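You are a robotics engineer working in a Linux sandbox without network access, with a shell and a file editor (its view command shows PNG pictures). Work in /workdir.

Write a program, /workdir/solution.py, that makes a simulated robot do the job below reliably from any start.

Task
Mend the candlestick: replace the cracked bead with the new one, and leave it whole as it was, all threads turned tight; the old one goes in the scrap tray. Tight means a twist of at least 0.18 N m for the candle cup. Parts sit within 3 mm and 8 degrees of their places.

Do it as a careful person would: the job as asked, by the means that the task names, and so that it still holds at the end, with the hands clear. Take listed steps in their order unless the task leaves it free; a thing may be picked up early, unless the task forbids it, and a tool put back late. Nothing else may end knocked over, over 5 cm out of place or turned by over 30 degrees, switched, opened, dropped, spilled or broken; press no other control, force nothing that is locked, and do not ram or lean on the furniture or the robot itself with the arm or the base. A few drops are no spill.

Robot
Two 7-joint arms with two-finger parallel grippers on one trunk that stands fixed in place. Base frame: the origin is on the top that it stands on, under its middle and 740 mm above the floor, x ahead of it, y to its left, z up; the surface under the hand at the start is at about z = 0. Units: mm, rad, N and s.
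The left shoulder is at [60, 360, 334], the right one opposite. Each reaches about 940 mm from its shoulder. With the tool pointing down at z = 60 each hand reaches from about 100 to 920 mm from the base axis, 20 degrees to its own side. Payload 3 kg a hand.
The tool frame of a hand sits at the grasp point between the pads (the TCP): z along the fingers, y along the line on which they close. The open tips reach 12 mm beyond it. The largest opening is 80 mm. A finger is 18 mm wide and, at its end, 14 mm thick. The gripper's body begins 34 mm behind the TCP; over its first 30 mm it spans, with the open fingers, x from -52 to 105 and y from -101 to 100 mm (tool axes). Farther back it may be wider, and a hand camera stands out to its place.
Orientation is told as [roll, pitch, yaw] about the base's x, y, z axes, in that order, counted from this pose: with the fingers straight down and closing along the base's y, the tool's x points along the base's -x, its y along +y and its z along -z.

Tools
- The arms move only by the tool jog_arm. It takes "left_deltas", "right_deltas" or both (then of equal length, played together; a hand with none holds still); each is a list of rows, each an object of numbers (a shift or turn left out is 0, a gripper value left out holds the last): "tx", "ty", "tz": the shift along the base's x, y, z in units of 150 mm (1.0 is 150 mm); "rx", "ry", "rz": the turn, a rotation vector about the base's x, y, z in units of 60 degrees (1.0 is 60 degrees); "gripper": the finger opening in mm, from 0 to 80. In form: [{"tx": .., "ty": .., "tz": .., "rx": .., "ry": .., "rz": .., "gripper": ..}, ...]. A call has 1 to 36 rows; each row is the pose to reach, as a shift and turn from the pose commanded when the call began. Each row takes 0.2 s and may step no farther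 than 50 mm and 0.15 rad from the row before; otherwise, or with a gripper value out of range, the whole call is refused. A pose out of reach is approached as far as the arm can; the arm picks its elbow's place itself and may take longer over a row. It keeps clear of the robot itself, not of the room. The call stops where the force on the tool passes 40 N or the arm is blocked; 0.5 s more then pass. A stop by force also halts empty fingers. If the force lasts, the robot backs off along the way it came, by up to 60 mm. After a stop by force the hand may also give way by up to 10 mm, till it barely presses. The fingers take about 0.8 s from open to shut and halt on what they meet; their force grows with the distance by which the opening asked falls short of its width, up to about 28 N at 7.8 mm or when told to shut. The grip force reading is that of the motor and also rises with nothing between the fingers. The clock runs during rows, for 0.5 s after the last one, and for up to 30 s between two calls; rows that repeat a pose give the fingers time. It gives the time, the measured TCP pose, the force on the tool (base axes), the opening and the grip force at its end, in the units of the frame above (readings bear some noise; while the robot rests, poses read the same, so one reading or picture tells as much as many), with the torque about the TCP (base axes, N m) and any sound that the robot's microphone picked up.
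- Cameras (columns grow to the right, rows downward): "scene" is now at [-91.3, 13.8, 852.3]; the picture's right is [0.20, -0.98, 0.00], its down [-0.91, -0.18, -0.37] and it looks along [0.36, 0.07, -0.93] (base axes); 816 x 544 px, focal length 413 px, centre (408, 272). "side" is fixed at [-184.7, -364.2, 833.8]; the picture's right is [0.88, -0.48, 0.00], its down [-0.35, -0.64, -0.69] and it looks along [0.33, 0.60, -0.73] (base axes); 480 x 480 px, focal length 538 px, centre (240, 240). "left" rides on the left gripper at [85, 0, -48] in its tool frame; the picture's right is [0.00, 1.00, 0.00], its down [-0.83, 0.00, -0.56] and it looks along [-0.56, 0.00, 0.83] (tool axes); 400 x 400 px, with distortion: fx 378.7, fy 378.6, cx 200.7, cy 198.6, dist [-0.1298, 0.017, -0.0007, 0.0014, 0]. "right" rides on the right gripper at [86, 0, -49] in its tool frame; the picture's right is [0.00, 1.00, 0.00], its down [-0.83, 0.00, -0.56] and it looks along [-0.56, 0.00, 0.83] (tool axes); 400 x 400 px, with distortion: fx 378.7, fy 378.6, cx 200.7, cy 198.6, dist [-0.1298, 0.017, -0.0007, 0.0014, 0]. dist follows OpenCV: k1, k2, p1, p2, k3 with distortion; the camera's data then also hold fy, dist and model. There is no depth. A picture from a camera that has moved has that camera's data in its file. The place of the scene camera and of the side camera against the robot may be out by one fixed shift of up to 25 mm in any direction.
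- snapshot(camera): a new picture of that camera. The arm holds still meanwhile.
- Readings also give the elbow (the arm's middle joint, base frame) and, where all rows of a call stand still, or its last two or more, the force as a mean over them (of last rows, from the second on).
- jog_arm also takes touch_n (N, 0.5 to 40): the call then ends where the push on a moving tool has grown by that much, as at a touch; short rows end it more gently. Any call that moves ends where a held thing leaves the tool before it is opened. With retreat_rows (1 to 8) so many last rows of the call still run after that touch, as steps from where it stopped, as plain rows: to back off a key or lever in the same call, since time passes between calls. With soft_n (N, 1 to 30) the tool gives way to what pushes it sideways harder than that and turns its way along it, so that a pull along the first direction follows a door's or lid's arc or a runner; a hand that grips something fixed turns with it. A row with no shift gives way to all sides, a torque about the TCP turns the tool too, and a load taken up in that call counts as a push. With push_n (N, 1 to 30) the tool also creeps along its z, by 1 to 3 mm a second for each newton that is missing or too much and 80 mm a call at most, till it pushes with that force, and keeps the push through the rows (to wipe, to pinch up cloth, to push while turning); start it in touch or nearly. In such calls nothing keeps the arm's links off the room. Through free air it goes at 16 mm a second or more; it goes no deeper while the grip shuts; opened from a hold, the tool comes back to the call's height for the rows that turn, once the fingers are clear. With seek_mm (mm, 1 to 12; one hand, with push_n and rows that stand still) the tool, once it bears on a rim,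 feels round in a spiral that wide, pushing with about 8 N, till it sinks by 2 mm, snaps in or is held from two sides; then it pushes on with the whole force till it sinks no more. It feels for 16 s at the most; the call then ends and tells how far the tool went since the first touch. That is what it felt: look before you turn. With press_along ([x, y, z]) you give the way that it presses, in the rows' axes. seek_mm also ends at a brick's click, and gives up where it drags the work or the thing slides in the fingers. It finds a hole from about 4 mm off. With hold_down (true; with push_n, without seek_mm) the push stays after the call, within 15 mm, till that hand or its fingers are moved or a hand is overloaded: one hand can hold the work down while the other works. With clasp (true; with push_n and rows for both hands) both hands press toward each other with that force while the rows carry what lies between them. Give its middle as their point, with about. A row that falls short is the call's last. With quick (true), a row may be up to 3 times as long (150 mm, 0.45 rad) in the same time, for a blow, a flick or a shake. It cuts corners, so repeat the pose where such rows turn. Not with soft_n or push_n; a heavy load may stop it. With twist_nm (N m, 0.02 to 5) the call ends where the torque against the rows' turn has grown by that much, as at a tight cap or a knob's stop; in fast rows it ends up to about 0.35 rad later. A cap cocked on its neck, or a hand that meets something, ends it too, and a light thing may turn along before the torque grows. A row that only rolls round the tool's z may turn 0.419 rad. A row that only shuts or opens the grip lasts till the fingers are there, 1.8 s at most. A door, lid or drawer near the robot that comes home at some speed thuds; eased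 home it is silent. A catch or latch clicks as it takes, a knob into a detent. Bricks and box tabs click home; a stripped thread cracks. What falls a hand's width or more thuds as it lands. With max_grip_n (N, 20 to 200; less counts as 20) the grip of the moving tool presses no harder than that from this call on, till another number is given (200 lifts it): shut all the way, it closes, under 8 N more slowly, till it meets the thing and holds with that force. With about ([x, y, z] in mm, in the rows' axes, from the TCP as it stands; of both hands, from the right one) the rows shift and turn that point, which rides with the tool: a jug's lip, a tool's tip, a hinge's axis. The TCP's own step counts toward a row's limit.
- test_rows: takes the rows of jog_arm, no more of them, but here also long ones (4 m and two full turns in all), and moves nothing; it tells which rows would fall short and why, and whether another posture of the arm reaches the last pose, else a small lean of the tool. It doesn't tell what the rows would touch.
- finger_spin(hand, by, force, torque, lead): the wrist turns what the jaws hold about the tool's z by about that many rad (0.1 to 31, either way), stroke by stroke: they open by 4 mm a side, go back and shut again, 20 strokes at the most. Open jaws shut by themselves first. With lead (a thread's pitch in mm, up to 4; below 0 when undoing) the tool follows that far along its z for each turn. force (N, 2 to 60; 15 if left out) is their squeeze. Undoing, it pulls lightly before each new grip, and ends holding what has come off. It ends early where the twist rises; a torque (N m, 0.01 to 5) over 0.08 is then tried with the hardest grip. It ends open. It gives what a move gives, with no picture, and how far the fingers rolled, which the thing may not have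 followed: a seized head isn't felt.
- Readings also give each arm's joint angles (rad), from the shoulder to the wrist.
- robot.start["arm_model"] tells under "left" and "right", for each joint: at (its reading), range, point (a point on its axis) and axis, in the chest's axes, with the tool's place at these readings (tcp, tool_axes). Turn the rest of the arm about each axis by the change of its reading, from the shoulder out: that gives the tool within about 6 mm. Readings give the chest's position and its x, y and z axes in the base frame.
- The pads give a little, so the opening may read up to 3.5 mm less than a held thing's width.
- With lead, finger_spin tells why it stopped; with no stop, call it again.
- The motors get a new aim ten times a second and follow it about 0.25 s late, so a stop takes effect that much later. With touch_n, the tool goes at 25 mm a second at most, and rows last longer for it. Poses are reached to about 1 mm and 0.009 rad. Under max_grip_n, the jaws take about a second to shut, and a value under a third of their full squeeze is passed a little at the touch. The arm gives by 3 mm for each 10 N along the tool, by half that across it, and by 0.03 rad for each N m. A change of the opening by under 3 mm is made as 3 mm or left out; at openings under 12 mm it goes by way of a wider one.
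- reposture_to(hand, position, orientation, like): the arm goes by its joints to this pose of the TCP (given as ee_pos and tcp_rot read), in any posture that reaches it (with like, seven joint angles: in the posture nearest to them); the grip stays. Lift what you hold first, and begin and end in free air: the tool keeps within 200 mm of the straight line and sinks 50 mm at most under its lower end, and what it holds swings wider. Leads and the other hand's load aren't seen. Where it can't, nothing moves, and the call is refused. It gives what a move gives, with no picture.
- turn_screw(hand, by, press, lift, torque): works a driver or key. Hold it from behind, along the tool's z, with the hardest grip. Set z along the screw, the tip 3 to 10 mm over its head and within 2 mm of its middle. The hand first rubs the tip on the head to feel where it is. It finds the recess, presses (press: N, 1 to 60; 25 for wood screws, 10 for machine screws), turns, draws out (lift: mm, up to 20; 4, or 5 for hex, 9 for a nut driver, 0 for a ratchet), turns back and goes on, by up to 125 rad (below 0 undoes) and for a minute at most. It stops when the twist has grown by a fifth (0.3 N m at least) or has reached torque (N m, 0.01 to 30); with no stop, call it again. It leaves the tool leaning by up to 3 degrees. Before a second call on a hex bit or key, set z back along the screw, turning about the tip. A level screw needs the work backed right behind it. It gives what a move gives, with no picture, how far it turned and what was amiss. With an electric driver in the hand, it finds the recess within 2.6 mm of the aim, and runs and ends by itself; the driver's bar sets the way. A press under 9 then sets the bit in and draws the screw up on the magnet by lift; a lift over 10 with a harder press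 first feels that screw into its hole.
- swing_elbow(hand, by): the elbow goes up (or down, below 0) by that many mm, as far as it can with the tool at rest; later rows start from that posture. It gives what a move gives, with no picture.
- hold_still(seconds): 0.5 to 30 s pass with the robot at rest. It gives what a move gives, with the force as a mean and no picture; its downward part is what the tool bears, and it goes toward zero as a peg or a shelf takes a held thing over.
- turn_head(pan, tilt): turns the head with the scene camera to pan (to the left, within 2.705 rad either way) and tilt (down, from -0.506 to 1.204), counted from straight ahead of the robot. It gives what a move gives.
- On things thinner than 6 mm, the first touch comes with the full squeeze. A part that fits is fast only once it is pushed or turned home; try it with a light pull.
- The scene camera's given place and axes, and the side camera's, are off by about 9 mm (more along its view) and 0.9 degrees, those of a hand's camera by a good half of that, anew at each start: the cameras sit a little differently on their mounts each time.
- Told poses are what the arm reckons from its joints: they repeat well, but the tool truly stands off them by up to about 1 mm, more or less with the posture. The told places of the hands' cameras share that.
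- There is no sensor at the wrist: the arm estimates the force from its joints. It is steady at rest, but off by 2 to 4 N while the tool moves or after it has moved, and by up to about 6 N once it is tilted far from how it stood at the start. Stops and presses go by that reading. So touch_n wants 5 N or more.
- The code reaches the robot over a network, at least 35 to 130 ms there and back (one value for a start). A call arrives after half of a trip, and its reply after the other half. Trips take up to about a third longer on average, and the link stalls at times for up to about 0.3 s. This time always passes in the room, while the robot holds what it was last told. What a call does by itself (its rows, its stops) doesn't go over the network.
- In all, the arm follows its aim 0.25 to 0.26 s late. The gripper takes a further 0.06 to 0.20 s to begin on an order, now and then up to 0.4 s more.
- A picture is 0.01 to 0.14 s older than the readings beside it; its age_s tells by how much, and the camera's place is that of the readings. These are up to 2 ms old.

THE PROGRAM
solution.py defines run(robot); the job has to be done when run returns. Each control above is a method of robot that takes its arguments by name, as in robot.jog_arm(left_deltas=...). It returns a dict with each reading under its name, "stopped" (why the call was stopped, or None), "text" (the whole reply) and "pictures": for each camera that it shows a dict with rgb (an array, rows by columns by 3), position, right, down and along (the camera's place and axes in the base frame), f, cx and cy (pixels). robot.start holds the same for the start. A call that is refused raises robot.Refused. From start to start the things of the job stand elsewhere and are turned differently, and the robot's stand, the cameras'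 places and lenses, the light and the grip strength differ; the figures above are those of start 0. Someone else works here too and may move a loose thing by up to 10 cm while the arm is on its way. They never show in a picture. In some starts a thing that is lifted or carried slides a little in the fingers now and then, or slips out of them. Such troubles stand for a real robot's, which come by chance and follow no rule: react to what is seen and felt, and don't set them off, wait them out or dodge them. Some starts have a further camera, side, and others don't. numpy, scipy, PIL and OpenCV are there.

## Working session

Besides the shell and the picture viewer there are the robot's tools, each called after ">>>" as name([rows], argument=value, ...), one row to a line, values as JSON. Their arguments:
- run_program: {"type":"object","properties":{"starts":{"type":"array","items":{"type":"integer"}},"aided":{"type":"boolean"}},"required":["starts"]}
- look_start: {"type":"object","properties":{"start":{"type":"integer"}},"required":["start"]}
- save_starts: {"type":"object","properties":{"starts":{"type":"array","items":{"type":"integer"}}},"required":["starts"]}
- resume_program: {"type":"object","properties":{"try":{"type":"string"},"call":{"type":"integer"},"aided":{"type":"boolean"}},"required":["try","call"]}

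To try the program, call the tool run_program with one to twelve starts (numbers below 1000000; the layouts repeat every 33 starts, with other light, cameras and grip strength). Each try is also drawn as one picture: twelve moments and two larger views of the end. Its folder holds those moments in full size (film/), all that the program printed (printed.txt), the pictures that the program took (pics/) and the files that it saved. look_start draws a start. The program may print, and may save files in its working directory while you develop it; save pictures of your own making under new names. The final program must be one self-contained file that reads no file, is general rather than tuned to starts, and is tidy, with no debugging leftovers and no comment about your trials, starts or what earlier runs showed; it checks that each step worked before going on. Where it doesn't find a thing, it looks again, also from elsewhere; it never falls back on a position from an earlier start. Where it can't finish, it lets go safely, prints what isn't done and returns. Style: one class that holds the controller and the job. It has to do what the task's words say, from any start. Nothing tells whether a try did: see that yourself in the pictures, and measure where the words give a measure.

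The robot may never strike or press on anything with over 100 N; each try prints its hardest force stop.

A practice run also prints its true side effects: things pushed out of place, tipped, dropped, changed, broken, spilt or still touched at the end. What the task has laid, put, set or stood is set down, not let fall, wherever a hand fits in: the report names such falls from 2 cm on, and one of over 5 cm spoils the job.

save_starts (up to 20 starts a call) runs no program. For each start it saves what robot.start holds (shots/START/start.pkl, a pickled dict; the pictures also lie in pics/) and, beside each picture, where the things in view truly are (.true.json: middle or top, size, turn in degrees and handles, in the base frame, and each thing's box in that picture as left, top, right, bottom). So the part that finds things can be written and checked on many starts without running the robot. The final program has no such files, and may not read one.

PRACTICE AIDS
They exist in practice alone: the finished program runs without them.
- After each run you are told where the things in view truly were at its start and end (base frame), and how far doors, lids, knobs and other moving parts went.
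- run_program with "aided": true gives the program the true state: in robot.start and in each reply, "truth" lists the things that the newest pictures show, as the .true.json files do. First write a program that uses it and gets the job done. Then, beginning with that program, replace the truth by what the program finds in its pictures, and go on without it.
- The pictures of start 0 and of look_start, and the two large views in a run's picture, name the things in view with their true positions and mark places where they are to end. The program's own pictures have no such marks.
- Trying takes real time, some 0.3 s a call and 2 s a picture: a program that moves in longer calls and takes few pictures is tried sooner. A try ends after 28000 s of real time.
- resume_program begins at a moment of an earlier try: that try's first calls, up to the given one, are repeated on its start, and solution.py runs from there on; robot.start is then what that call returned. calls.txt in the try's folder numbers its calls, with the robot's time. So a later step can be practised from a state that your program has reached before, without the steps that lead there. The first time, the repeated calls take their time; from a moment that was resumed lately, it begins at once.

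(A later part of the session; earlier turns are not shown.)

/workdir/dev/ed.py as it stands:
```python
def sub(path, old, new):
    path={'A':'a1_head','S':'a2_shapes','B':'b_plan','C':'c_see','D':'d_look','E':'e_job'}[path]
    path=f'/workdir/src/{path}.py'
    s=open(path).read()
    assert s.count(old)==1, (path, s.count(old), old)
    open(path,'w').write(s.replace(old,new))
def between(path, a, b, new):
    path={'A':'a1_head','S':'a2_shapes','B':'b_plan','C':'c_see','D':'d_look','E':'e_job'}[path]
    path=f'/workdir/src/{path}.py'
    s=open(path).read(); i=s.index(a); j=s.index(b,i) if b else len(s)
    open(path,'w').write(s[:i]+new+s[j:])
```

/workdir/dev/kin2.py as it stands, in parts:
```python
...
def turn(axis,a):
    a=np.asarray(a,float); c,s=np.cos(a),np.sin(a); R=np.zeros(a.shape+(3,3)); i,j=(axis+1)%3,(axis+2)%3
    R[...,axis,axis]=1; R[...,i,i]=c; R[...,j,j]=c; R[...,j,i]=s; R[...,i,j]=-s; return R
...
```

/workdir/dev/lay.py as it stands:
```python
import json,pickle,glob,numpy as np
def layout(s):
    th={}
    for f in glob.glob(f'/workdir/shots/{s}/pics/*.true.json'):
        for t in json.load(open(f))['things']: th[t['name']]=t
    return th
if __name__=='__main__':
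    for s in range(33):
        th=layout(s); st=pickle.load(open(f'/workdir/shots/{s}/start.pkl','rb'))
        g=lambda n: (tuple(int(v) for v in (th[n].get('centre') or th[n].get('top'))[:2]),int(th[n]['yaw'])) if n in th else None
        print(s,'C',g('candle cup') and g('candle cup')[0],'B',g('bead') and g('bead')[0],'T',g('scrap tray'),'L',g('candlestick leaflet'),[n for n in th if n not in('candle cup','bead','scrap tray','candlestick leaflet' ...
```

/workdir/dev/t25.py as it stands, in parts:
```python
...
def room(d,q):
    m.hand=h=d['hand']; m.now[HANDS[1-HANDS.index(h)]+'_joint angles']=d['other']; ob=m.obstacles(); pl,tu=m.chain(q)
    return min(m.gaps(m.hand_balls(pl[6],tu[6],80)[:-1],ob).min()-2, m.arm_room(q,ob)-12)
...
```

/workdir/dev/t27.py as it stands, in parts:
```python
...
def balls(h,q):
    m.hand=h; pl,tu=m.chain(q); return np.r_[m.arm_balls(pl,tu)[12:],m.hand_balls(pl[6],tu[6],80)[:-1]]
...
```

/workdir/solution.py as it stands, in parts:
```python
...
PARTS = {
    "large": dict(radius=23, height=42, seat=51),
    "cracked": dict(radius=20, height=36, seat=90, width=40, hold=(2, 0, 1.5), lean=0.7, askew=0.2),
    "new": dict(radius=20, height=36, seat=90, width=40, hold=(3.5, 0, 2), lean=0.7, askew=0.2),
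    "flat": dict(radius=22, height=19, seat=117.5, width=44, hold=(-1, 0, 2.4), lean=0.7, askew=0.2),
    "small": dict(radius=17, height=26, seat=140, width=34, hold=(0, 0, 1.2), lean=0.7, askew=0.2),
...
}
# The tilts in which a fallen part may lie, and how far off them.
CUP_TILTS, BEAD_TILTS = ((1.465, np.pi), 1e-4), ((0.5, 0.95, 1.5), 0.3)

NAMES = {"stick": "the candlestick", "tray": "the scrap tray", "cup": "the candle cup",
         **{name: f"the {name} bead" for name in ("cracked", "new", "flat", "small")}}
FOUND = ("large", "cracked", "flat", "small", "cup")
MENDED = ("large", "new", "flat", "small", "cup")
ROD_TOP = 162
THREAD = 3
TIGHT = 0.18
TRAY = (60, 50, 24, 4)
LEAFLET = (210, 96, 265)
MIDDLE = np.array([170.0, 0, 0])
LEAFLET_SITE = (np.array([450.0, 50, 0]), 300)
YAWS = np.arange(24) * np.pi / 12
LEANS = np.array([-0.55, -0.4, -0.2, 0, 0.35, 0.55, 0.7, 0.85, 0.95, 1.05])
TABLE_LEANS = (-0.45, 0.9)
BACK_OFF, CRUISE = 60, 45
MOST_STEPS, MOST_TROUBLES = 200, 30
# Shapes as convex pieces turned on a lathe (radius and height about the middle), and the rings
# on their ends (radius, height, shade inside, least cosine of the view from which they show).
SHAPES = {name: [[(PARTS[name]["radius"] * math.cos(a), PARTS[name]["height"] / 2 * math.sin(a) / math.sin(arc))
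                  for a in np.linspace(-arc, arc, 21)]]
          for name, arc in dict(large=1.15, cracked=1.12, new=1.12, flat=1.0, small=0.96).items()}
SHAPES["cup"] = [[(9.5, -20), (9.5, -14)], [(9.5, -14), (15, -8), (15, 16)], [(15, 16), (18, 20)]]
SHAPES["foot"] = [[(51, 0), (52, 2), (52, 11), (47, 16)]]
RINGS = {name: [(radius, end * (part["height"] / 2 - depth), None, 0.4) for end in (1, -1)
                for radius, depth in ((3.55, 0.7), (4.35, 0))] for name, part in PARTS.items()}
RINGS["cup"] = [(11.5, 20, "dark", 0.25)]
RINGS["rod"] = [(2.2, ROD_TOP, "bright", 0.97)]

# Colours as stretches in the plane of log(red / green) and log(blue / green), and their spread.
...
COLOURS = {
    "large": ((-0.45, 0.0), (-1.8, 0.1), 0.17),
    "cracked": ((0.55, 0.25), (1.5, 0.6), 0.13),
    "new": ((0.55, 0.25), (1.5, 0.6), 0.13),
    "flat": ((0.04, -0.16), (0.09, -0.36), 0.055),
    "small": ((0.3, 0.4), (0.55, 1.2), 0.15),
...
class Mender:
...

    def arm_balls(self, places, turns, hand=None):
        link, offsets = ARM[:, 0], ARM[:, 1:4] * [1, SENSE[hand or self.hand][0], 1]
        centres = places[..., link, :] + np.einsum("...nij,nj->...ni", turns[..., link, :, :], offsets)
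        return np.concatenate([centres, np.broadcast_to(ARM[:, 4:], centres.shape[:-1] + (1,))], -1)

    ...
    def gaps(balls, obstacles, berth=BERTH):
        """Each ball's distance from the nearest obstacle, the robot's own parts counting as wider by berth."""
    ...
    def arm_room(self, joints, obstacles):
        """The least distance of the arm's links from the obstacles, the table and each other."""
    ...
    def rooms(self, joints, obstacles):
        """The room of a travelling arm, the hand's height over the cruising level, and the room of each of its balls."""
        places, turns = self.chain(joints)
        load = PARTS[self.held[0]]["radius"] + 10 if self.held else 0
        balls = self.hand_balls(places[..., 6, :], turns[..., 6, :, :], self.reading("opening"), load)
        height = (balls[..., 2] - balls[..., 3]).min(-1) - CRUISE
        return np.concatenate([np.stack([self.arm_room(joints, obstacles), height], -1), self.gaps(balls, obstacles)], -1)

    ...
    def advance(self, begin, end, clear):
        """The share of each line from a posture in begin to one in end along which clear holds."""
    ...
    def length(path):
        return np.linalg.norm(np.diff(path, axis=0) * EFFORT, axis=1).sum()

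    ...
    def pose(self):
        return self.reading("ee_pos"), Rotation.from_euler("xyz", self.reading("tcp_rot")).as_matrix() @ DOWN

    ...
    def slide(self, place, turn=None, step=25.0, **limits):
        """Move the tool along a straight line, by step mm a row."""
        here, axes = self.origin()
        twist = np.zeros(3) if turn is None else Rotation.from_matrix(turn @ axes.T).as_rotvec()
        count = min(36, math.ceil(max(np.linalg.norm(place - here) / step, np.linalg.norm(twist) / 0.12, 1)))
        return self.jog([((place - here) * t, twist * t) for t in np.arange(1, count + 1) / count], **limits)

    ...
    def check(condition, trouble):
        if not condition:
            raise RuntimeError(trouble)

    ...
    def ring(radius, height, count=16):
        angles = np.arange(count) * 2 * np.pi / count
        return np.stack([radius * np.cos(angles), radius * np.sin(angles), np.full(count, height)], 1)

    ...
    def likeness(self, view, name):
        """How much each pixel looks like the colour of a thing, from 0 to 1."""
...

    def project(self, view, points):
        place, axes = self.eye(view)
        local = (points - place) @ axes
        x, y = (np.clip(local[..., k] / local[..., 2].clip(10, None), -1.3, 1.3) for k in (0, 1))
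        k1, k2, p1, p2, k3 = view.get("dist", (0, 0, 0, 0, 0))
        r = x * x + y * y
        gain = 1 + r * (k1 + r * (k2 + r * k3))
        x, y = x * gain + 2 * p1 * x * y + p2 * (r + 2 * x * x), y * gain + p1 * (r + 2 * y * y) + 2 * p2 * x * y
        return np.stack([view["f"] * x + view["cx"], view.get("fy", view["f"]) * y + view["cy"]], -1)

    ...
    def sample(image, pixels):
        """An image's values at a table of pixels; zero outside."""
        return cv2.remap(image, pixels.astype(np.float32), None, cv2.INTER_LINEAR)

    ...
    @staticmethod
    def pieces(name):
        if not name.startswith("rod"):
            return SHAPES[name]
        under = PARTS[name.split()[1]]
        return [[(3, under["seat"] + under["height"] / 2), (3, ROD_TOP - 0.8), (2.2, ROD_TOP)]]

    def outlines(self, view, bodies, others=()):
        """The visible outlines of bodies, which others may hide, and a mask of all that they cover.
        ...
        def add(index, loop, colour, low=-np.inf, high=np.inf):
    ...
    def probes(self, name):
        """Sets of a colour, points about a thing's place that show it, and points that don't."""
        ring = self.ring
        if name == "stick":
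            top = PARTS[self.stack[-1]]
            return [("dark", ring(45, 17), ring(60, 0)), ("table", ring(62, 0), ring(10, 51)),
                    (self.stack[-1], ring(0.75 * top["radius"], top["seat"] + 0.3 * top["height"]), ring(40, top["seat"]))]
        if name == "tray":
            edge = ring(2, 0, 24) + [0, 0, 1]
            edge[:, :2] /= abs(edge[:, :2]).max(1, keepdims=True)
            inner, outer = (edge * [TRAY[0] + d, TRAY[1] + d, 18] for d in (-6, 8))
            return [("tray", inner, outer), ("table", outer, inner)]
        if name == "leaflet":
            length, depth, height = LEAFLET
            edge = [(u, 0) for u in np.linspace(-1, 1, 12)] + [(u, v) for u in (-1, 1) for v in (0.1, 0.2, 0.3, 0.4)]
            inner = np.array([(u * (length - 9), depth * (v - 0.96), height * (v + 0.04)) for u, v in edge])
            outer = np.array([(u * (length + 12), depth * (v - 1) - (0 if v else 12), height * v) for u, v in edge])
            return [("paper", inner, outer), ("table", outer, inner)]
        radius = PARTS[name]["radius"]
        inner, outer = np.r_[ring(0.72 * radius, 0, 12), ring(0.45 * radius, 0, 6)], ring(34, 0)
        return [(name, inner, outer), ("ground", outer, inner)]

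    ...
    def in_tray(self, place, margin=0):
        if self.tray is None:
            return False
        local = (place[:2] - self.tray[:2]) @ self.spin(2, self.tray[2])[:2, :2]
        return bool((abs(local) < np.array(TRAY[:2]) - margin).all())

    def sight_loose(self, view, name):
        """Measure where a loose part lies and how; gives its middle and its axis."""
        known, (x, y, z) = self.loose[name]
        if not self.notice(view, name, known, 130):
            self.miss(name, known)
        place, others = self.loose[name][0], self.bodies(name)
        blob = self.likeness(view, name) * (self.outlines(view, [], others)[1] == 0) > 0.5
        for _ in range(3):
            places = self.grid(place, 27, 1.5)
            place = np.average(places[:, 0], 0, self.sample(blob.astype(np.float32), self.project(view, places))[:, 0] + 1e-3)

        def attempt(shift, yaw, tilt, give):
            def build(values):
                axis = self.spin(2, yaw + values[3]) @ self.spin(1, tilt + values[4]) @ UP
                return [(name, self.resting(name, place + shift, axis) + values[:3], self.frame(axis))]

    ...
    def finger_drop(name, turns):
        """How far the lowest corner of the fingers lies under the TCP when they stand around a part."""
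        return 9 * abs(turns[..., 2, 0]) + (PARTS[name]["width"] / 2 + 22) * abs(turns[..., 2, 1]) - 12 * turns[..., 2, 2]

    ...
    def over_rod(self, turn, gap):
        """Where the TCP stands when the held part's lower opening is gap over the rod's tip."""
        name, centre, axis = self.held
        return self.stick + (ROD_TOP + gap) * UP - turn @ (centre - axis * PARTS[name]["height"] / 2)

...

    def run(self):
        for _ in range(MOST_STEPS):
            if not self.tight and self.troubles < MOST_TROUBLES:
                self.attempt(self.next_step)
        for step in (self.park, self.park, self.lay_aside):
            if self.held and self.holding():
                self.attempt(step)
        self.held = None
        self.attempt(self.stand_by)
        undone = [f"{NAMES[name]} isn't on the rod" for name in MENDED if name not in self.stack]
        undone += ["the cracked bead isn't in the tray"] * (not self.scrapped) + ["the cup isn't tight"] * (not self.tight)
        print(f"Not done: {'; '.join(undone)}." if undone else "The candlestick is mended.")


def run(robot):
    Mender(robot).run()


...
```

```bash
cd /workdir && cat src/*.py > /tmp/plain.py && python3 - <<'E'
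import ast,re,collections
s=open('/tmp/plain.py').read(); t=ast.parse(s)
L=s.split('\n'); print(len(L), collections.Counter(min(len(l)//5*5,140) for l in L if len(l)>115))
for i,l in enumerate(L,1):
    if len(l)>120: print(i,len(l),l.strip()[:150])
names=collections.Counter(re.findall(r'[A-Za-z_]\w*',s))
for n in ast.walk(t):
    if isinstance(n,ast.FunctionDef) and names[n.name]<2: print('unused def',n.name)
    if isinstance(n,ast.Name) and isinstance(n.ctx,ast.Store) and names[n.id]<2: print('unused',n.id)
    if isinstance(n,ast.Attribute) and isinstance(n.ctx,ast.Store) and names[n.attr]<2: print('unused attr',n.attr)
for f in ast.walk(t):
    if isinstance(f,ast.FunctionDef):
        st={n.id for n in ast.walk(f) if isinstance(n,ast.Name) and isinstance(n.ctx,ast.Store)}|{a.arg for a in f.args.args}
        ld={n.id for n in ast.walk(f) if isinstance(n,ast.Name) and isinstance(n.ctx,ast.Load)}
        u=st-ld-{'_','self'}
        if u: print(f.name,u)
        if not ast.get_docstring(f): print('nodoc',f.name,end='; ')
E
```

```text
1420 Counter({115: 22, 120: 19, 125: 5})
214 124 q1, q3 = np.arctan2(s * arm[:, 1, 2], s * arm[:, 0, 2]), np.arctan2(s * arm[:, 2, 1], -s * arm[:, 2, 0])
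254 123 prisms += [(*self.leaflet, length, depth * (1 - t), 10, 0, height * (t + 1 / 8) + 8) for t in np.arange(8) / 8]
303 121 """The room of a travelling arm, the hand's height over the cruising level, and the room of each of its balls."""
308 122 return np.concatenate([np.stack([self.arm_room(joints, obstacles), height], -1), self.gaps(balls, obstacles)], -1)
331 125 cost += 3 * (abs(begin[:, 4]) > 1.8) + 3 * np.exp(-cdist(begin, self.awkward[self.hand], "sqeuclidean") / 0.3).sum(1)
365 123 free = (self.rooms(joints, obstacles) > (at_ends - 2 + 40 * away[..., None]).min(-2).clip(None, asked)).all(-1)
440 128 self.commanded = self.pose() if self.now["stopped"] else (place + shift, Rotation.from_rotvec(twist).as_matrix() @ turn)
647 123 points, before, after = (np.stack([np.interp(steps + d, length[:-1], c, period=length[-1]) for c in loop.T], 1)
669 122 add(index, surface[corners], name if name in COLOURS else "dark" if name == "foot" else None, *joints)
749 123 (self.stack[-1], ring(0.75 * top["radius"], top["seat"] + 0.3 * top["height"]), ring(40, top["seat"]))]
769 123 tent = np.array([(u, v, 1 - abs(v)) for u in np.linspace(-1, 1, 15) for v in np.linspace(-1, 1, 15)]) * LEAFLET
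774 122 probes = [(np.dstack([self.likeness(view, colour) * free, free]), *sides) for colour, *sides in self.probes(name)]
775 122 yaws = {"tray": np.arange(12) * np.pi / 12, "leaflet": np.arange(-8, 9) * 0.08 - np.pi / 2}.get(name, np.zeros(1))
787 121 score = score * contrast.clip(0, 1.2) * (2.5 * np.minimum(inner[:, 1], outer[:, 1]) - 0.5).clip(0, 1)
880 129 if self.stick is None or name in self.loose or (name,) not in (order[len(self.stack):][:1] for order in (FOUND, MENDED)):
943 124 level = max(radius * math.hypot(*axis[:2]) - height * axis[2] for piece in SHAPES[name] for radius, height in piece)
961 126 place = np.average(places[:, 0], 0, self.sample(blob.astype(np.float32), self.project(view, places))[:, 0] + 1e-3)
1021 122 return 9 * abs(turns[..., 2, 0]) + (PARTS[name]["width"] / 2 + 22) * abs(turns[..., 2, 1]) - 12 * turns[..., 2, 2]
1026 121 places[..., 2] = np.maximum(places[..., 2], TRAY[3] * self.in_tray(centre) + self.finger_drop(name, turns) + 1.3)
1102 128 if not ways and make_room and other != name and np.linalg.norm(centre - planned) < 100 and not self.in_tray(centre):
1114 124 self.check(not self.slide(self.pose()[0] - BACK_OFF * turn[:, 2], step=12), f"{NAMES[name]} didn't come up cleanly")
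1235 121 paths = np.concatenate([aside[:, None], self.paths(self.over_rod(turns, -depth), turns, depth + 10)[:, ::-1]], 1)
1414 123 undone += ["the cracked bead isn't in the tray"] * (not self.scrapped) + ["the cup isn't tight"] * (not self.tight)
unused def __init__
nodoc run; nodoc __init__; nodoc arm_balls; nodoc length; nodoc reading; nodoc joints; nodoc pose; nodoc grip; nodoc check; nodoc ring; nodoc project; nodoc pieces; nodoc in_tray; nodoc holding; nodoc run; nodoc corner; nodoc clear; nodoc add; nodoc build; nodoc attempt; nodoc attempt; nodoc misses; nodoc errors; nodoc build; nodoc posed; nodoc build; 
```

```bash
cd /workdir/dev && OMP_NUM_THREADS=1 timeout 560 python3 mock.py 2>&1 | tail -40 | cut -c1-150
```

```text
0 OK [265. 124.] [ 84. 128.] r calls 280 path 46 flips 0 limit 0 tr 0 13s 
1 OK [189.  42.] [247. -98.] r calls 283 path 42 flips 0 limit 0 tr 0 13s 
2 OK [  53. -144.] [268. -89.] l calls 283 path 53 flips 0 limit 0 tr 0 11s 
3 OK [264. -37.] [ 222. -159.] l calls 277 path 45 flips 0 limit 0 tr 0 14s 
4 OK [184. 111.] [155.  -8.] r calls 301 path 65 flips 0 limit 0 tr 0 14s 
5 OK [277. -24.] [185. 107.] l calls 270 path 38 flips 1 limit 0 tr 0 13s 
6 OK [177. 141.] [18. 92.] r calls 296 path 72 flips 2 limit 0 tr 0 13s 
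7 OK [215. 126.] [90. -3.] r calls 300 path 52 flips 0 limit 0 tr 0 15s 
8 OK [164. 241.] [91. 43.] r calls 465 path 41 flips 0 limit 0 tr 0 9s 
9 OK [100. 134.] [124.  26.] r calls 282 path 58 flips 0 limit 0 tr 0 11s 
10 OK [156. 127.] [108. -20.] r calls 303 path 65 flips 0 limit 0 tr 0 15s 
11 OK [237. -67.] [  45. -158.] l calls 277 path 43 flips 3 limit 0 tr 0 13s 
12 OK [169. 142.] [153.  13.] r calls 283 path 51 flips 2 limit 0 tr 0 11s 
13 OK [130. 146.] [181.   3.] r calls 281 path 45 flips 0 limit 0 tr 0 9s 
14 OK [238. -16.] [111. 109.] l calls 274 path 45 flips 0 limit 0 tr 0 13s 
15 OK [240. -79.] [109.  39.] l calls 277 path 44 flips 0 limit 0 tr 0 11s 
16 OK [ 50. 183.] [222. 125.] r calls 329 path 60 flips 0 limit 0 tr 0 9s 
17 OK [100. 157.] [129. -31.] r calls 277 path 48 flips 0 limit 0 tr 0 10s 
18 OK [ 91. 205.] [175.  48.] r calls 484 path 53 flips 0 limit 0 tr 1 10s take.le cali!l take.ri cali unsc*20 park take.sm park take.fl park take.cr 
19 OK [138.  25.] [ 39. -87.] r calls 281 path 50 flips 0 limit 0 tr 0 11s 
21 OK [127. 133.] [195.  21.] r calls 282 path 51 flips 0 limit 0 tr 0 9s 
20 OK [122.   3.] [ 34. 154.] r calls 286 path 59 flips 1 limit 0 tr 0 12s 
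22 OK [204. 142.] [231. -48.] r calls 278 path 44 flips 0 limit 0 tr 0 11s 
23 OK [194. 147.] [166. -47.] r calls 297 path 69 flips 0 limit 0 tr 0 12s 
24 OK [109. 109.] [239.  66.] r calls 290 path 62 flips 1 limit 0 tr 0 9s 
25 OK [226. 109.] [ 89. -62.] r calls 283 path 46 flips 0 limit 0 tr 0 9s 
27 OK [  18. -173.] [108. -75.] l calls 294 path 58 flips 0 limit 0 tr 0 10s 
26 OK [266.   6.] [133. -25.] r calls 274 path 41 flips 1 limit 0 tr 0 13s 
28 OK [257.  18.] [  67. -121.] r calls 268 path 41 flips 0 limit 0 tr 0 12s 
29 OK [127.  44.] [160. -84.] r calls 273 path 44 flips 0 limit 0 tr 0 11s 
31 OK [ 79. 165.] [210.  39.] r calls 290 path 56 flips 0 limit 0 tr 0 12s 
30 OK [195. 108.] [  11. -120.] r calls 298 path 63 flips 7 limit 0 tr 0 14s 
32 OK [164. 113.] [212.  -8.] r calls 284 path 54 flips 0 limit 0 tr 0 10s 
```

```bash
cd /workdir && python3 - <<'E'
import sys; sys.path.insert(0,'dev')
from ed import *
sub('B','''                    q1, q3 = np.arctan2(s * arm[:, 1, 2], s * arm[:, 0, 2]), np.arctan2(s * arm[:, 2, 1], -s * arm[:, 2, 0])
''','''                    q1 = np.arctan2(s * arm[:, 1, 2], s * arm[:, 0, 2])
                    q3 = np.arctan2(s * arm[:, 2, 1], -s * arm[:, 2, 0])
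''')
sub('B','''            prisms += [(*self.leaflet, length, depth * (1 - t), 10, 0, height * (t + 1 / 8) + 8) for t in np.arange(8) / 8]
''','''            for t in np.arange(8) / 8:
                prisms.append((*self.leaflet, length, depth * (1 - t), 10, 0, height * (t + 1 / 8) + 8))
''')
sub('B','''"""The room of a travelling arm, the hand's height over the cruising level, and the room of each of its balls."""''',
 '''"""The room of a travelling arm, the hand's height over the cruising level, and each hand ball's room."""''')
sub('B','''        return np.concatenate([np.stack([self.arm_room(joints, obstacles), height], -1), self.gaps(balls, obstacles)], -1)
''','''        whole = np.stack([self.arm_room(joints, obstacles), height], -1)
        return np.concatenate([whole, self.gaps(balls, obstacles)], -1)
''')
sub('B','''        cost += 3 * (abs(begin[:, 4]) > 1.8) + 3 * np.exp(-cdist(begin, self.awkward[self.hand], "sqeuclidean") / 0.3).sum(1)
''','''        cost += 3 * (abs(begin[:, 4]) > 1.8)
        cost += 3 * np.exp(-cdist(begin, self.awkward[self.hand], "sqeuclidean") / 0.3).sum(1)
''')
sub('B','''            free = (self.rooms(joints, obstacles) > (at_ends - 2 + 40 * away[..., None]).min(-2).clip(None, asked)).all(-1)
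''','''            needed = (at_ends - 2 + 40 * away[..., None]).min(-2).clip(None, asked)
            free = (self.rooms(joints, obstacles) > needed).all(-1)
''')
sub('B','''        self.commanded = self.pose() if self.now["stopped"] else (place + shift, Rotation.from_rotvec(twist).as_matrix() @ turn)
''','''        aimed = place + shift, Rotation.from_rotvec(twist).as_matrix() @ turn
        self.commanded = self.pose() if self.now["stopped"] else aimed
''')
sub('C','''            points, before, after = (np.stack([np.interp(steps + d, length[:-1], c, period=length[-1]) for c in loop.T], 1)
                                     for d in (0, -1.5, 1.5))
''','''            points, before, after = (
                np.stack([np.interp(steps + d, length[:-1], c, period=length[-1]) for c in loop.T], 1)
                for d in (0, -1.5, 1.5))
''')
sub('C','''                    add(index, surface[corners], name if name in COLOURS else "dark" if name == "foot" else None, *joints)
''','''                    colour = name if name in COLOURS else "dark" if name == "foot" else None
                    add(index, surface[corners], colour, *joints)
''')
sub('C','''            top = PARTS[self.stack[-1]]
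            return [("dark", ring(45, 17), ring(60, 0)), ("table", ring(62, 0), ring(10, 51)),
                    (self.stack[-1], ring(0.75 * top["radius"], top["seat"] + 0.3 * top["height"]), ring(40, top["seat"]))]
''','''            radius, height, seat = itemgetter("radius", "height", "seat")(PARTS[self.stack[-1]])
            return [("dark", ring(45, 17), ring(60, 0)), ("table", ring(62, 0), ring(10, 51)),
                    (self.stack[-1], ring(0.75 * radius, seat + 0.3 * height), ring(40, seat))]
''')
sub('C','''            tent = np.array([(u, v, 1 - abs(v)) for u in np.linspace(-1, 1, 15) for v in np.linspace(-1, 1, 15)]) * LEAFLET
''','''            ticks = np.linspace(-1, 1, 15)
            tent = np.array([(u, v, 1 - abs(v)) for u in ticks for v in ticks]) * LEAFLET
''')
sub('C','''        probes = [(np.dstack([self.likeness(view, colour) * free, free]), *sides) for colour, *sides in self.probes(name)]
        yaws = {"tray": np.arange(12) * np.pi / 12, "leaflet": np.arange(-8, 9) * 0.08 - np.pi / 2}.get(name, np.zeros(1))
''','''        probes = [(np.dstack([self.likeness(view, colour) * free, free]), *sides)
                  for colour, *sides in self.probes(name)]
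        yaws = {"tray": YAWS[:12], "leaflet": np.arange(-8, 9) * 0.08 - np.pi / 2}.get(name, np.zeros(1))
''')
sub('C','''                    score = score * contrast.clip(0, 1.2) * (2.5 * np.minimum(inner[:, 1], outer[:, 1]) - 0.5).clip(0, 1)
''','''                    in_view = np.minimum(inner[:, 1], outer[:, 1])
                    score = score * contrast.clip(0, 1.2) * (2.5 * in_view - 0.5).clip(0, 1)
''')
sub('D','''        if self.stick is None or name in self.loose or (name,) not in (order[len(self.stack):][:1] for order in (FOUND, MENDED)):
''','''        next_up = [part for order in (FOUND, MENDED) for part in order[len(self.stack):][:1]]
        if self.stick is None or name in self.loose or name not in next_up:
''')
sub('D','''        level = max(radius * math.hypot(*axis[:2]) - height * axis[2] for piece in SHAPES[name] for radius, height in piece)
''','''        level = (np.concatenate(SHAPES[name]) @ [math.hypot(*axis[:2]), -axis[2]]).max()
''')
sub('D','''        blob = self.likeness(view, name) * (self.outlines(view, [], others)[1] == 0) > 0.5
''','''        blob = np.float32(self.likeness(view, name) * (self.outlines(view, [], others)[1] == 0) > 0.5)
''')
sub('D','''self.sample(blob.astype(np.float32), self.project''','''self.sample(blob, self.project''')
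sub('E','''        return 9 * abs(turns[..., 2, 0]) + (PARTS[name]["width"] / 2 + 22) * abs(turns[..., 2, 1]) - 12 * turns[..., 2, 2]
''','''        spread = PARTS[name]["width"] / 2 + 22
        return 9 * abs(turns[..., 2, 0]) + spread * abs(turns[..., 2, 1]) - 12 * turns[..., 2, 2]
''')
sub('E','''        places[..., 2] = np.maximum(places[..., 2], TRAY[3] * self.in_tray(centre) + self.finger_drop(name, turns) + 1.3)
''','''        lowest = TRAY[3] * self.in_tray(centre) + self.finger_drop(name, turns) + 1.3
        places[..., 2] = np.maximum(places[..., 2], lowest)
''')
sub('E','''            if not ways and make_room and other != name and np.linalg.norm(centre - planned) < 100 and not self.in_tray(centre):
''','''            hems = other != name and np.linalg.norm(centre - planned) < 100 and not self.in_tray(centre)
            if not ways and make_room and hems:
''')
sub('E','''        self.check(not self.slide(self.pose()[0] - BACK_OFF * turn[:, 2], step=12), f"{NAMES[name]} didn't come up cleanly")
''','''        stopped = self.slide(self.pose()[0] - BACK_OFF * turn[:, 2], step=12)
        self.check(not stopped, f"{NAMES[name]} didn't come up cleanly")
''')
sub('E','''        paths = np.concatenate([aside[:, None], self.paths(self.over_rod(turns, -depth), turns, depth + 10)[:, ::-1]], 1)
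''','''        descent = self.paths(self.over_rod(turns, -depth), turns, depth + 10)[:, ::-1]
        paths = np.concatenate([aside[:, None], descent], 1)
''')
sub('E','''        undone += ["the cracked bead isn't in the tray"] * (not self.scrapped) + ["the cup isn't tight"] * (not self.tight)
''','''        undone += ["the cracked bead isn't in the tray"] * (not self.scrapped)
        undone += ["the cup isn't tight"] * (not self.tight)
''')
sub('E','''    def run(self):
''','''    def run(self):
        """Work till the cup is tight or nothing helps, then empty the hand, draw back and tell how things stand."""
''')
sub('B','''    def arm_balls(self, places, turns, hand=None):
''','''    def arm_balls(self, places, turns, hand=None):
        """Balls that cover an arm whose links stand so."""
''')
sub('C','''    def project(self, view, points):
''','''    def project(self, view, points):
        """The pixels at which a picture shows points."""
''')
sub('C','''    def pieces(name):
''','''    def pieces(name):
        """The convex pieces of a body; "rod" with a part's name is the bare rod above that part."""
''')
E
cat src/*.py > solution.py; awk 'length>120' solution.py | wc -l; python3 -c "
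import ast;ast.parse(open('/workdir/solution.py').read())"; grep -n -i -E "start [0-9]|trial|earlier|debug|open\(|pickle|truth" solution.py; sed -n 95,130p solution.py; wc solution.py
```

```text
0
418:            trials = via + ((before + after) / 2 - via) * self.rng.uniform(-0.6, 1.2, (8, 7)).clip(0, 1)
420:                trials = trials[self.advance(end, trials, clear) == 1]
421:            kept[k] = min([via, *trials], key=lambda trial: self.length([before, trial, after]))
YAWS = np.arange(24) * np.pi / 12
LEANS = np.array([-0.55, -0.4, -0.2, 0, 0.35, 0.55, 0.7, 0.85, 0.95, 1.05])
TABLE_LEANS = (-0.45, 0.9)
BACK_OFF, CRUISE = 60, 45
MOST_STEPS, MOST_TROUBLES = 200, 30
# Shapes as convex pieces turned on a lathe (radius and height about the middle), and the rings
# on their ends (radius, height, shade inside, least cosine of the view from which they show).
SHAPES = {name: [[(PARTS[name]["radius"] * math.cos(a), PARTS[name]["height"] / 2 * math.sin(a) / math.sin(arc))
                  for a in np.linspace(-arc, arc, 21)]]
          for name, arc in dict(large=1.15, cracked=1.12, new=1.12, flat=1.0, small=0.96).items()}
SHAPES["cup"] = [[(9.5, -20), (9.5, -14)], [(9.5, -14), (15, -8), (15, 16)], [(15, 16), (18, 20)]]
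SHAPES["foot"] = [[(51, 0), (52, 2), (52, 11), (47, 16)]]
RINGS = {name: [(radius, end * (part["height"] / 2 - depth), None, 0.4) for end in (1, -1)
                for radius, depth in ((3.55, 0.7), (4.35, 0))] for name, part in PARTS.items()}
RINGS["cup"] = [(11.5, 20, "dark", 0.25)]
RINGS["rod"] = [(2.2, ROD_TOP, "bright", 0.97)]

# Colours as stretches in the plane of log(red / green) and log(blue / green), and their spread.
TABLE_COLOUR = np.array([0.265, -0.225])
COLOURS = {
    "large": ((-0.45, 0.0), (-1.8, 0.1), 0.17),
    "cracked": ((0.55, 0.25), (1.5, 0.6), 0.13),
    "new": ((0.55, 0.25), (1.5, 0.6), 0.13),
    "flat": ((0.04, -0.16), (0.09, -0.36), 0.055),
    "small": ((0.3, 0.4), (0.55, 1.2), 0.15),
    "cup": ((0.35, -0.75), (0.55, -1.6), 0.22),
    "tray": ((0.7, 0.0), (1.7, -0.2), 0.1),
    "paper": ((0.0, -0.03), (0.04, -0.11), 0.05),
    "table": ((0.21, -0.15), (0.31, -0.26), 0.05),
}

class Mender:
    """Holds the controller (kinematics, planning, moves, vision) and the job."""

    def __init__(self, robot):
        self.robot = robot
 1441  9516 76535 solution.py
```

```bash
cd /workdir && python3 - <<'E'
import sys; sys.path.insert(0,'dev')
from ed import *
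between('A','FOUND = (',None,'''FOUND = ("large", "cracked", "flat", "small", "cup")
MENDED = ("large", "new", "flat", "small", "cup")

# The height of the rod's tip, the turns and the depth of the cup's thread, and the twist asked (N m).
ROD_TOP = 162
THREAD = 3
TIGHT = 0.18

# The tray (half length, half width, height, floor) and the standing leaflet (half length, half depth, height).
TRAY = (60, 50, 24, 4)
LEAFLET = (210, 96, 265)

# The middle of the table's near part, and the middle and radius of the search for the leaflet.
MIDDLE = np.array([170.0, 0, 0])
LEAFLET_SITE = (np.array([450.0, 50, 0]), 300)

# The turns and leans of the tool to choose from, and the leans in which it can work at the table.
YAWS = np.arange(24) * np.pi / 12
LEANS = np.array([-0.55, -0.4, -0.2, 0, 0.35, 0.55, 0.7, 0.85, 0.95, 1.05])
TABLE_LEANS = (-0.45, 0.9)

# How far before a part the tool stops to look, and how high a travelling hand keeps.
BACK_OFF, CRUISE = 60, 45
MOST_STEPS, MOST_TROUBLES = 200, 30

''')
sub('A','''# The tilts in which a fallen part may lie, and how far off them.
''','''
# The tilts in which a fallen part may lie, and how far off them.
''')
sub('B','''
class Mender:''','''

class Mender:''')
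sub('B','''            trials = via + ((before + after) / 2 - via) * self.rng.uniform(-0.6, 1.2, (8, 7)).clip(0, 1)
            for end in (before, after):
                trials = trials[self.advance(end, trials, clear) == 1]
            kept[k] = min([via, *trials], key=lambda trial: self.length([before, trial, after]))
''','''            options = via + ((before + after) / 2 - via) * self.rng.uniform(-0.6, 1.2, (8, 7)).clip(0, 1)
            for end in (before, after):
                options = options[self.advance(end, options, clear) == 1]
            kept[k] = min([via, *options], key=lambda option: self.length([before, option, after]))
''')
E
cat src/*.py > solution.py; cp solution.py solution_plain36.py; awk 'length>120' solution.py | wc -l; sed -n 70,145p solution.py; cd dev; sed -n 1,200p mock.py | tail -15
```

```text
0
# The parts: radius, height, height of the middle on the whole candlestick, width between the
# fingers, where the middle lies in the tool frame when held, the lean of the tool that keeps the
# palm clear of the rod, and by how much that lean may be missed.
PARTS = {
    "large": dict(radius=23, height=42, seat=51),
    "cracked": dict(radius=20, height=36, seat=90, width=40, hold=(2, 0, 1.5), lean=0.7, askew=0.2),
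    "new": dict(radius=20, height=36, seat=90, width=40, hold=(3.5, 0, 2), lean=0.7, askew=0.2),
    "flat": dict(radius=22, height=19, seat=117.5, width=44, hold=(-1, 0, 2.4), lean=0.7, askew=0.2),
    "small": dict(radius=17, height=26, seat=140, width=34, hold=(0, 0, 1.2), lean=0.7, askew=0.2),
    "cup": dict(radius=18, height=40, seat=173, width=30, hold=(0, 0, 6), lean=0.0, askew=0.06),
}

# The tilts in which a fallen part may lie, and how far off them.
CUP_TILTS, BEAD_TILTS = ((1.465, np.pi), 1e-4), ((0.5, 0.95, 1.5), 0.3)

NAMES = {"stick": "the candlestick", "tray": "the scrap tray", "cup": "the candle cup",
         **{name: f"the {name} bead" for name in ("cracked", "new", "flat", "small")}}
FOUND = ("large", "cracked", "flat", "small", "cup")
MENDED = ("large", "new", "flat", "small", "cup")

# The height of the rod's tip, the turns and the depth of the cup's thread, and the twist asked (N m).
ROD_TOP = 162
THREAD = 3
TIGHT = 0.18

# The tray (half length, half width, height, floor) and the standing leaflet (half length, half depth, height).
TRAY = (60, 50, 24, 4)
LEAFLET = (210, 96, 265)

# The middle of the table's near part, and the middle and radius of the search for the leaflet.
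MIDDLE = np.array([170.0, 0, 0])
LEAFLET_SITE = (np.array([450.0, 50, 0]), 300)

# The turns and leans of the tool to choose from, and the leans in which it can work at the table.
YAWS = np.arange(24) * np.pi / 12
LEANS = np.array([-0.55, -0.4, -0.2, 0, 0.35, 0.55, 0.7, 0.85, 0.95, 1.05])
TABLE_LEANS = (-0.45, 0.9)

# How far before a part the tool stops to look, and how high a travelling hand keeps.
BACK_OFF, CRUISE = 60, 45
MOST_STEPS, MOST_TROUBLES = 200, 30

# Shapes as convex pieces turned on a lathe (radius and height about the middle), and the rings
# on their ends (radius, height, shade inside, least cosine of the view from which they show).
SHAPES = {name: [[(PARTS[name]["radius"] * math.cos(a), PARTS[name]["height"] / 2 * math.sin(a) / math.sin(arc))
                  for a in np.linspace(-arc, arc, 21)]]
          for name, arc in dict(large=1.15, cracked=1.12, new=1.12, flat=1.0, small=0.96).items()}
SHAPES["cup"] = [[(9.5, -20), (9.5, -14)], [(9.5, -14), (15, -8), (15, 16)], [(15, 16), (18, 20)]]
SHAPES["foot"] = [[(51, 0), (52, 2), (52, 11), (47, 16)]]
RINGS = {name: [(radius, end * (part["height"] / 2 - depth), None, 0.4) for end in (1, -1)
                for radius, depth in ((3.55, 0.7), (4.35, 0))] for name, part in PARTS.items()}
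RINGS["cup"] = [(11.5, 20, "dark", 0.25)]
RINGS["rod"] = [(2.2, ROD_TOP, "bright", 0.97)]

# Colours as stretches in the plane of log(red / green) and log(blue / green), and their spread.
TABLE_COLOUR = np.array([0.265, -0.225])
COLOURS = {
    "large": ((-0.45, 0.0), (-1.8, 0.1), 0.17),
    "cracked": ((0.55, 0.25), (1.5, 0.6), 0.13),
    "new": ((0.55, 0.25), (1.5, 0.6), 0.13),
    "flat": ((0.04, -0.16), (0.09, -0.36), 0.055),
    "small": ((0.3, 0.4), (0.55, 1.2), 0.15),
    "cup": ((0.35, -0.75), (0.55, -1.6), 0.22),
    "tray": ((0.7, 0.0), (1.7, -0.2), 0.1),
    "paper": ((0.0, -0.03), (0.04, -0.11), 0.05),
    "table": ((0.21, -0.15), (0.31, -0.26), 0.05),
}


class Mender:
    """Holds the controller (kinematics, planning, moves, vision) and the job."""

    def __init__(self, robot):
        self.robot = robot
        self.now = robot.start
        self.limits = np.array(robot.start["arm_model"]["right"]["range"])
            except Exception as e: log[-1]+='!'+m.hand[0]+('' if isinstance(e,LookupError) else str(e)[-14:]); raise
        setattr(m,name,g)
    f=io.StringIO()
    with contextlib.redirect_stdout(f): m.run()
    out=f.getvalue(); L=[]
    for l in log:
        if L and L[-1][0]==l: L[-1][1]+=1
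        else: L.append([l,1])
    s=' '.join(l+(f'*{c}' if c>1 else '') for l,c in L)
    print(n,'OK' if m.tight else 'FAIL',m.T['stick'][:2].round(),m.T['new'][:2].round(),m.hand[0],'calls',b.calls,f'path {b.path:.0f} flips {m.flip} limit {out.count("LIMIT")} tr {out.count("Trouble")} {time.time()-t0:.0f}s',s[:420] if out.count('Trouble') or not quiet else '',flush=True)
    return m
if __name__=='__main__':
    from multiprocessing import Pool
    def job(n): play(n)
    Pool(2).map(job,[int(a) for a in sys.argv[1:]] or range(33),1)
```

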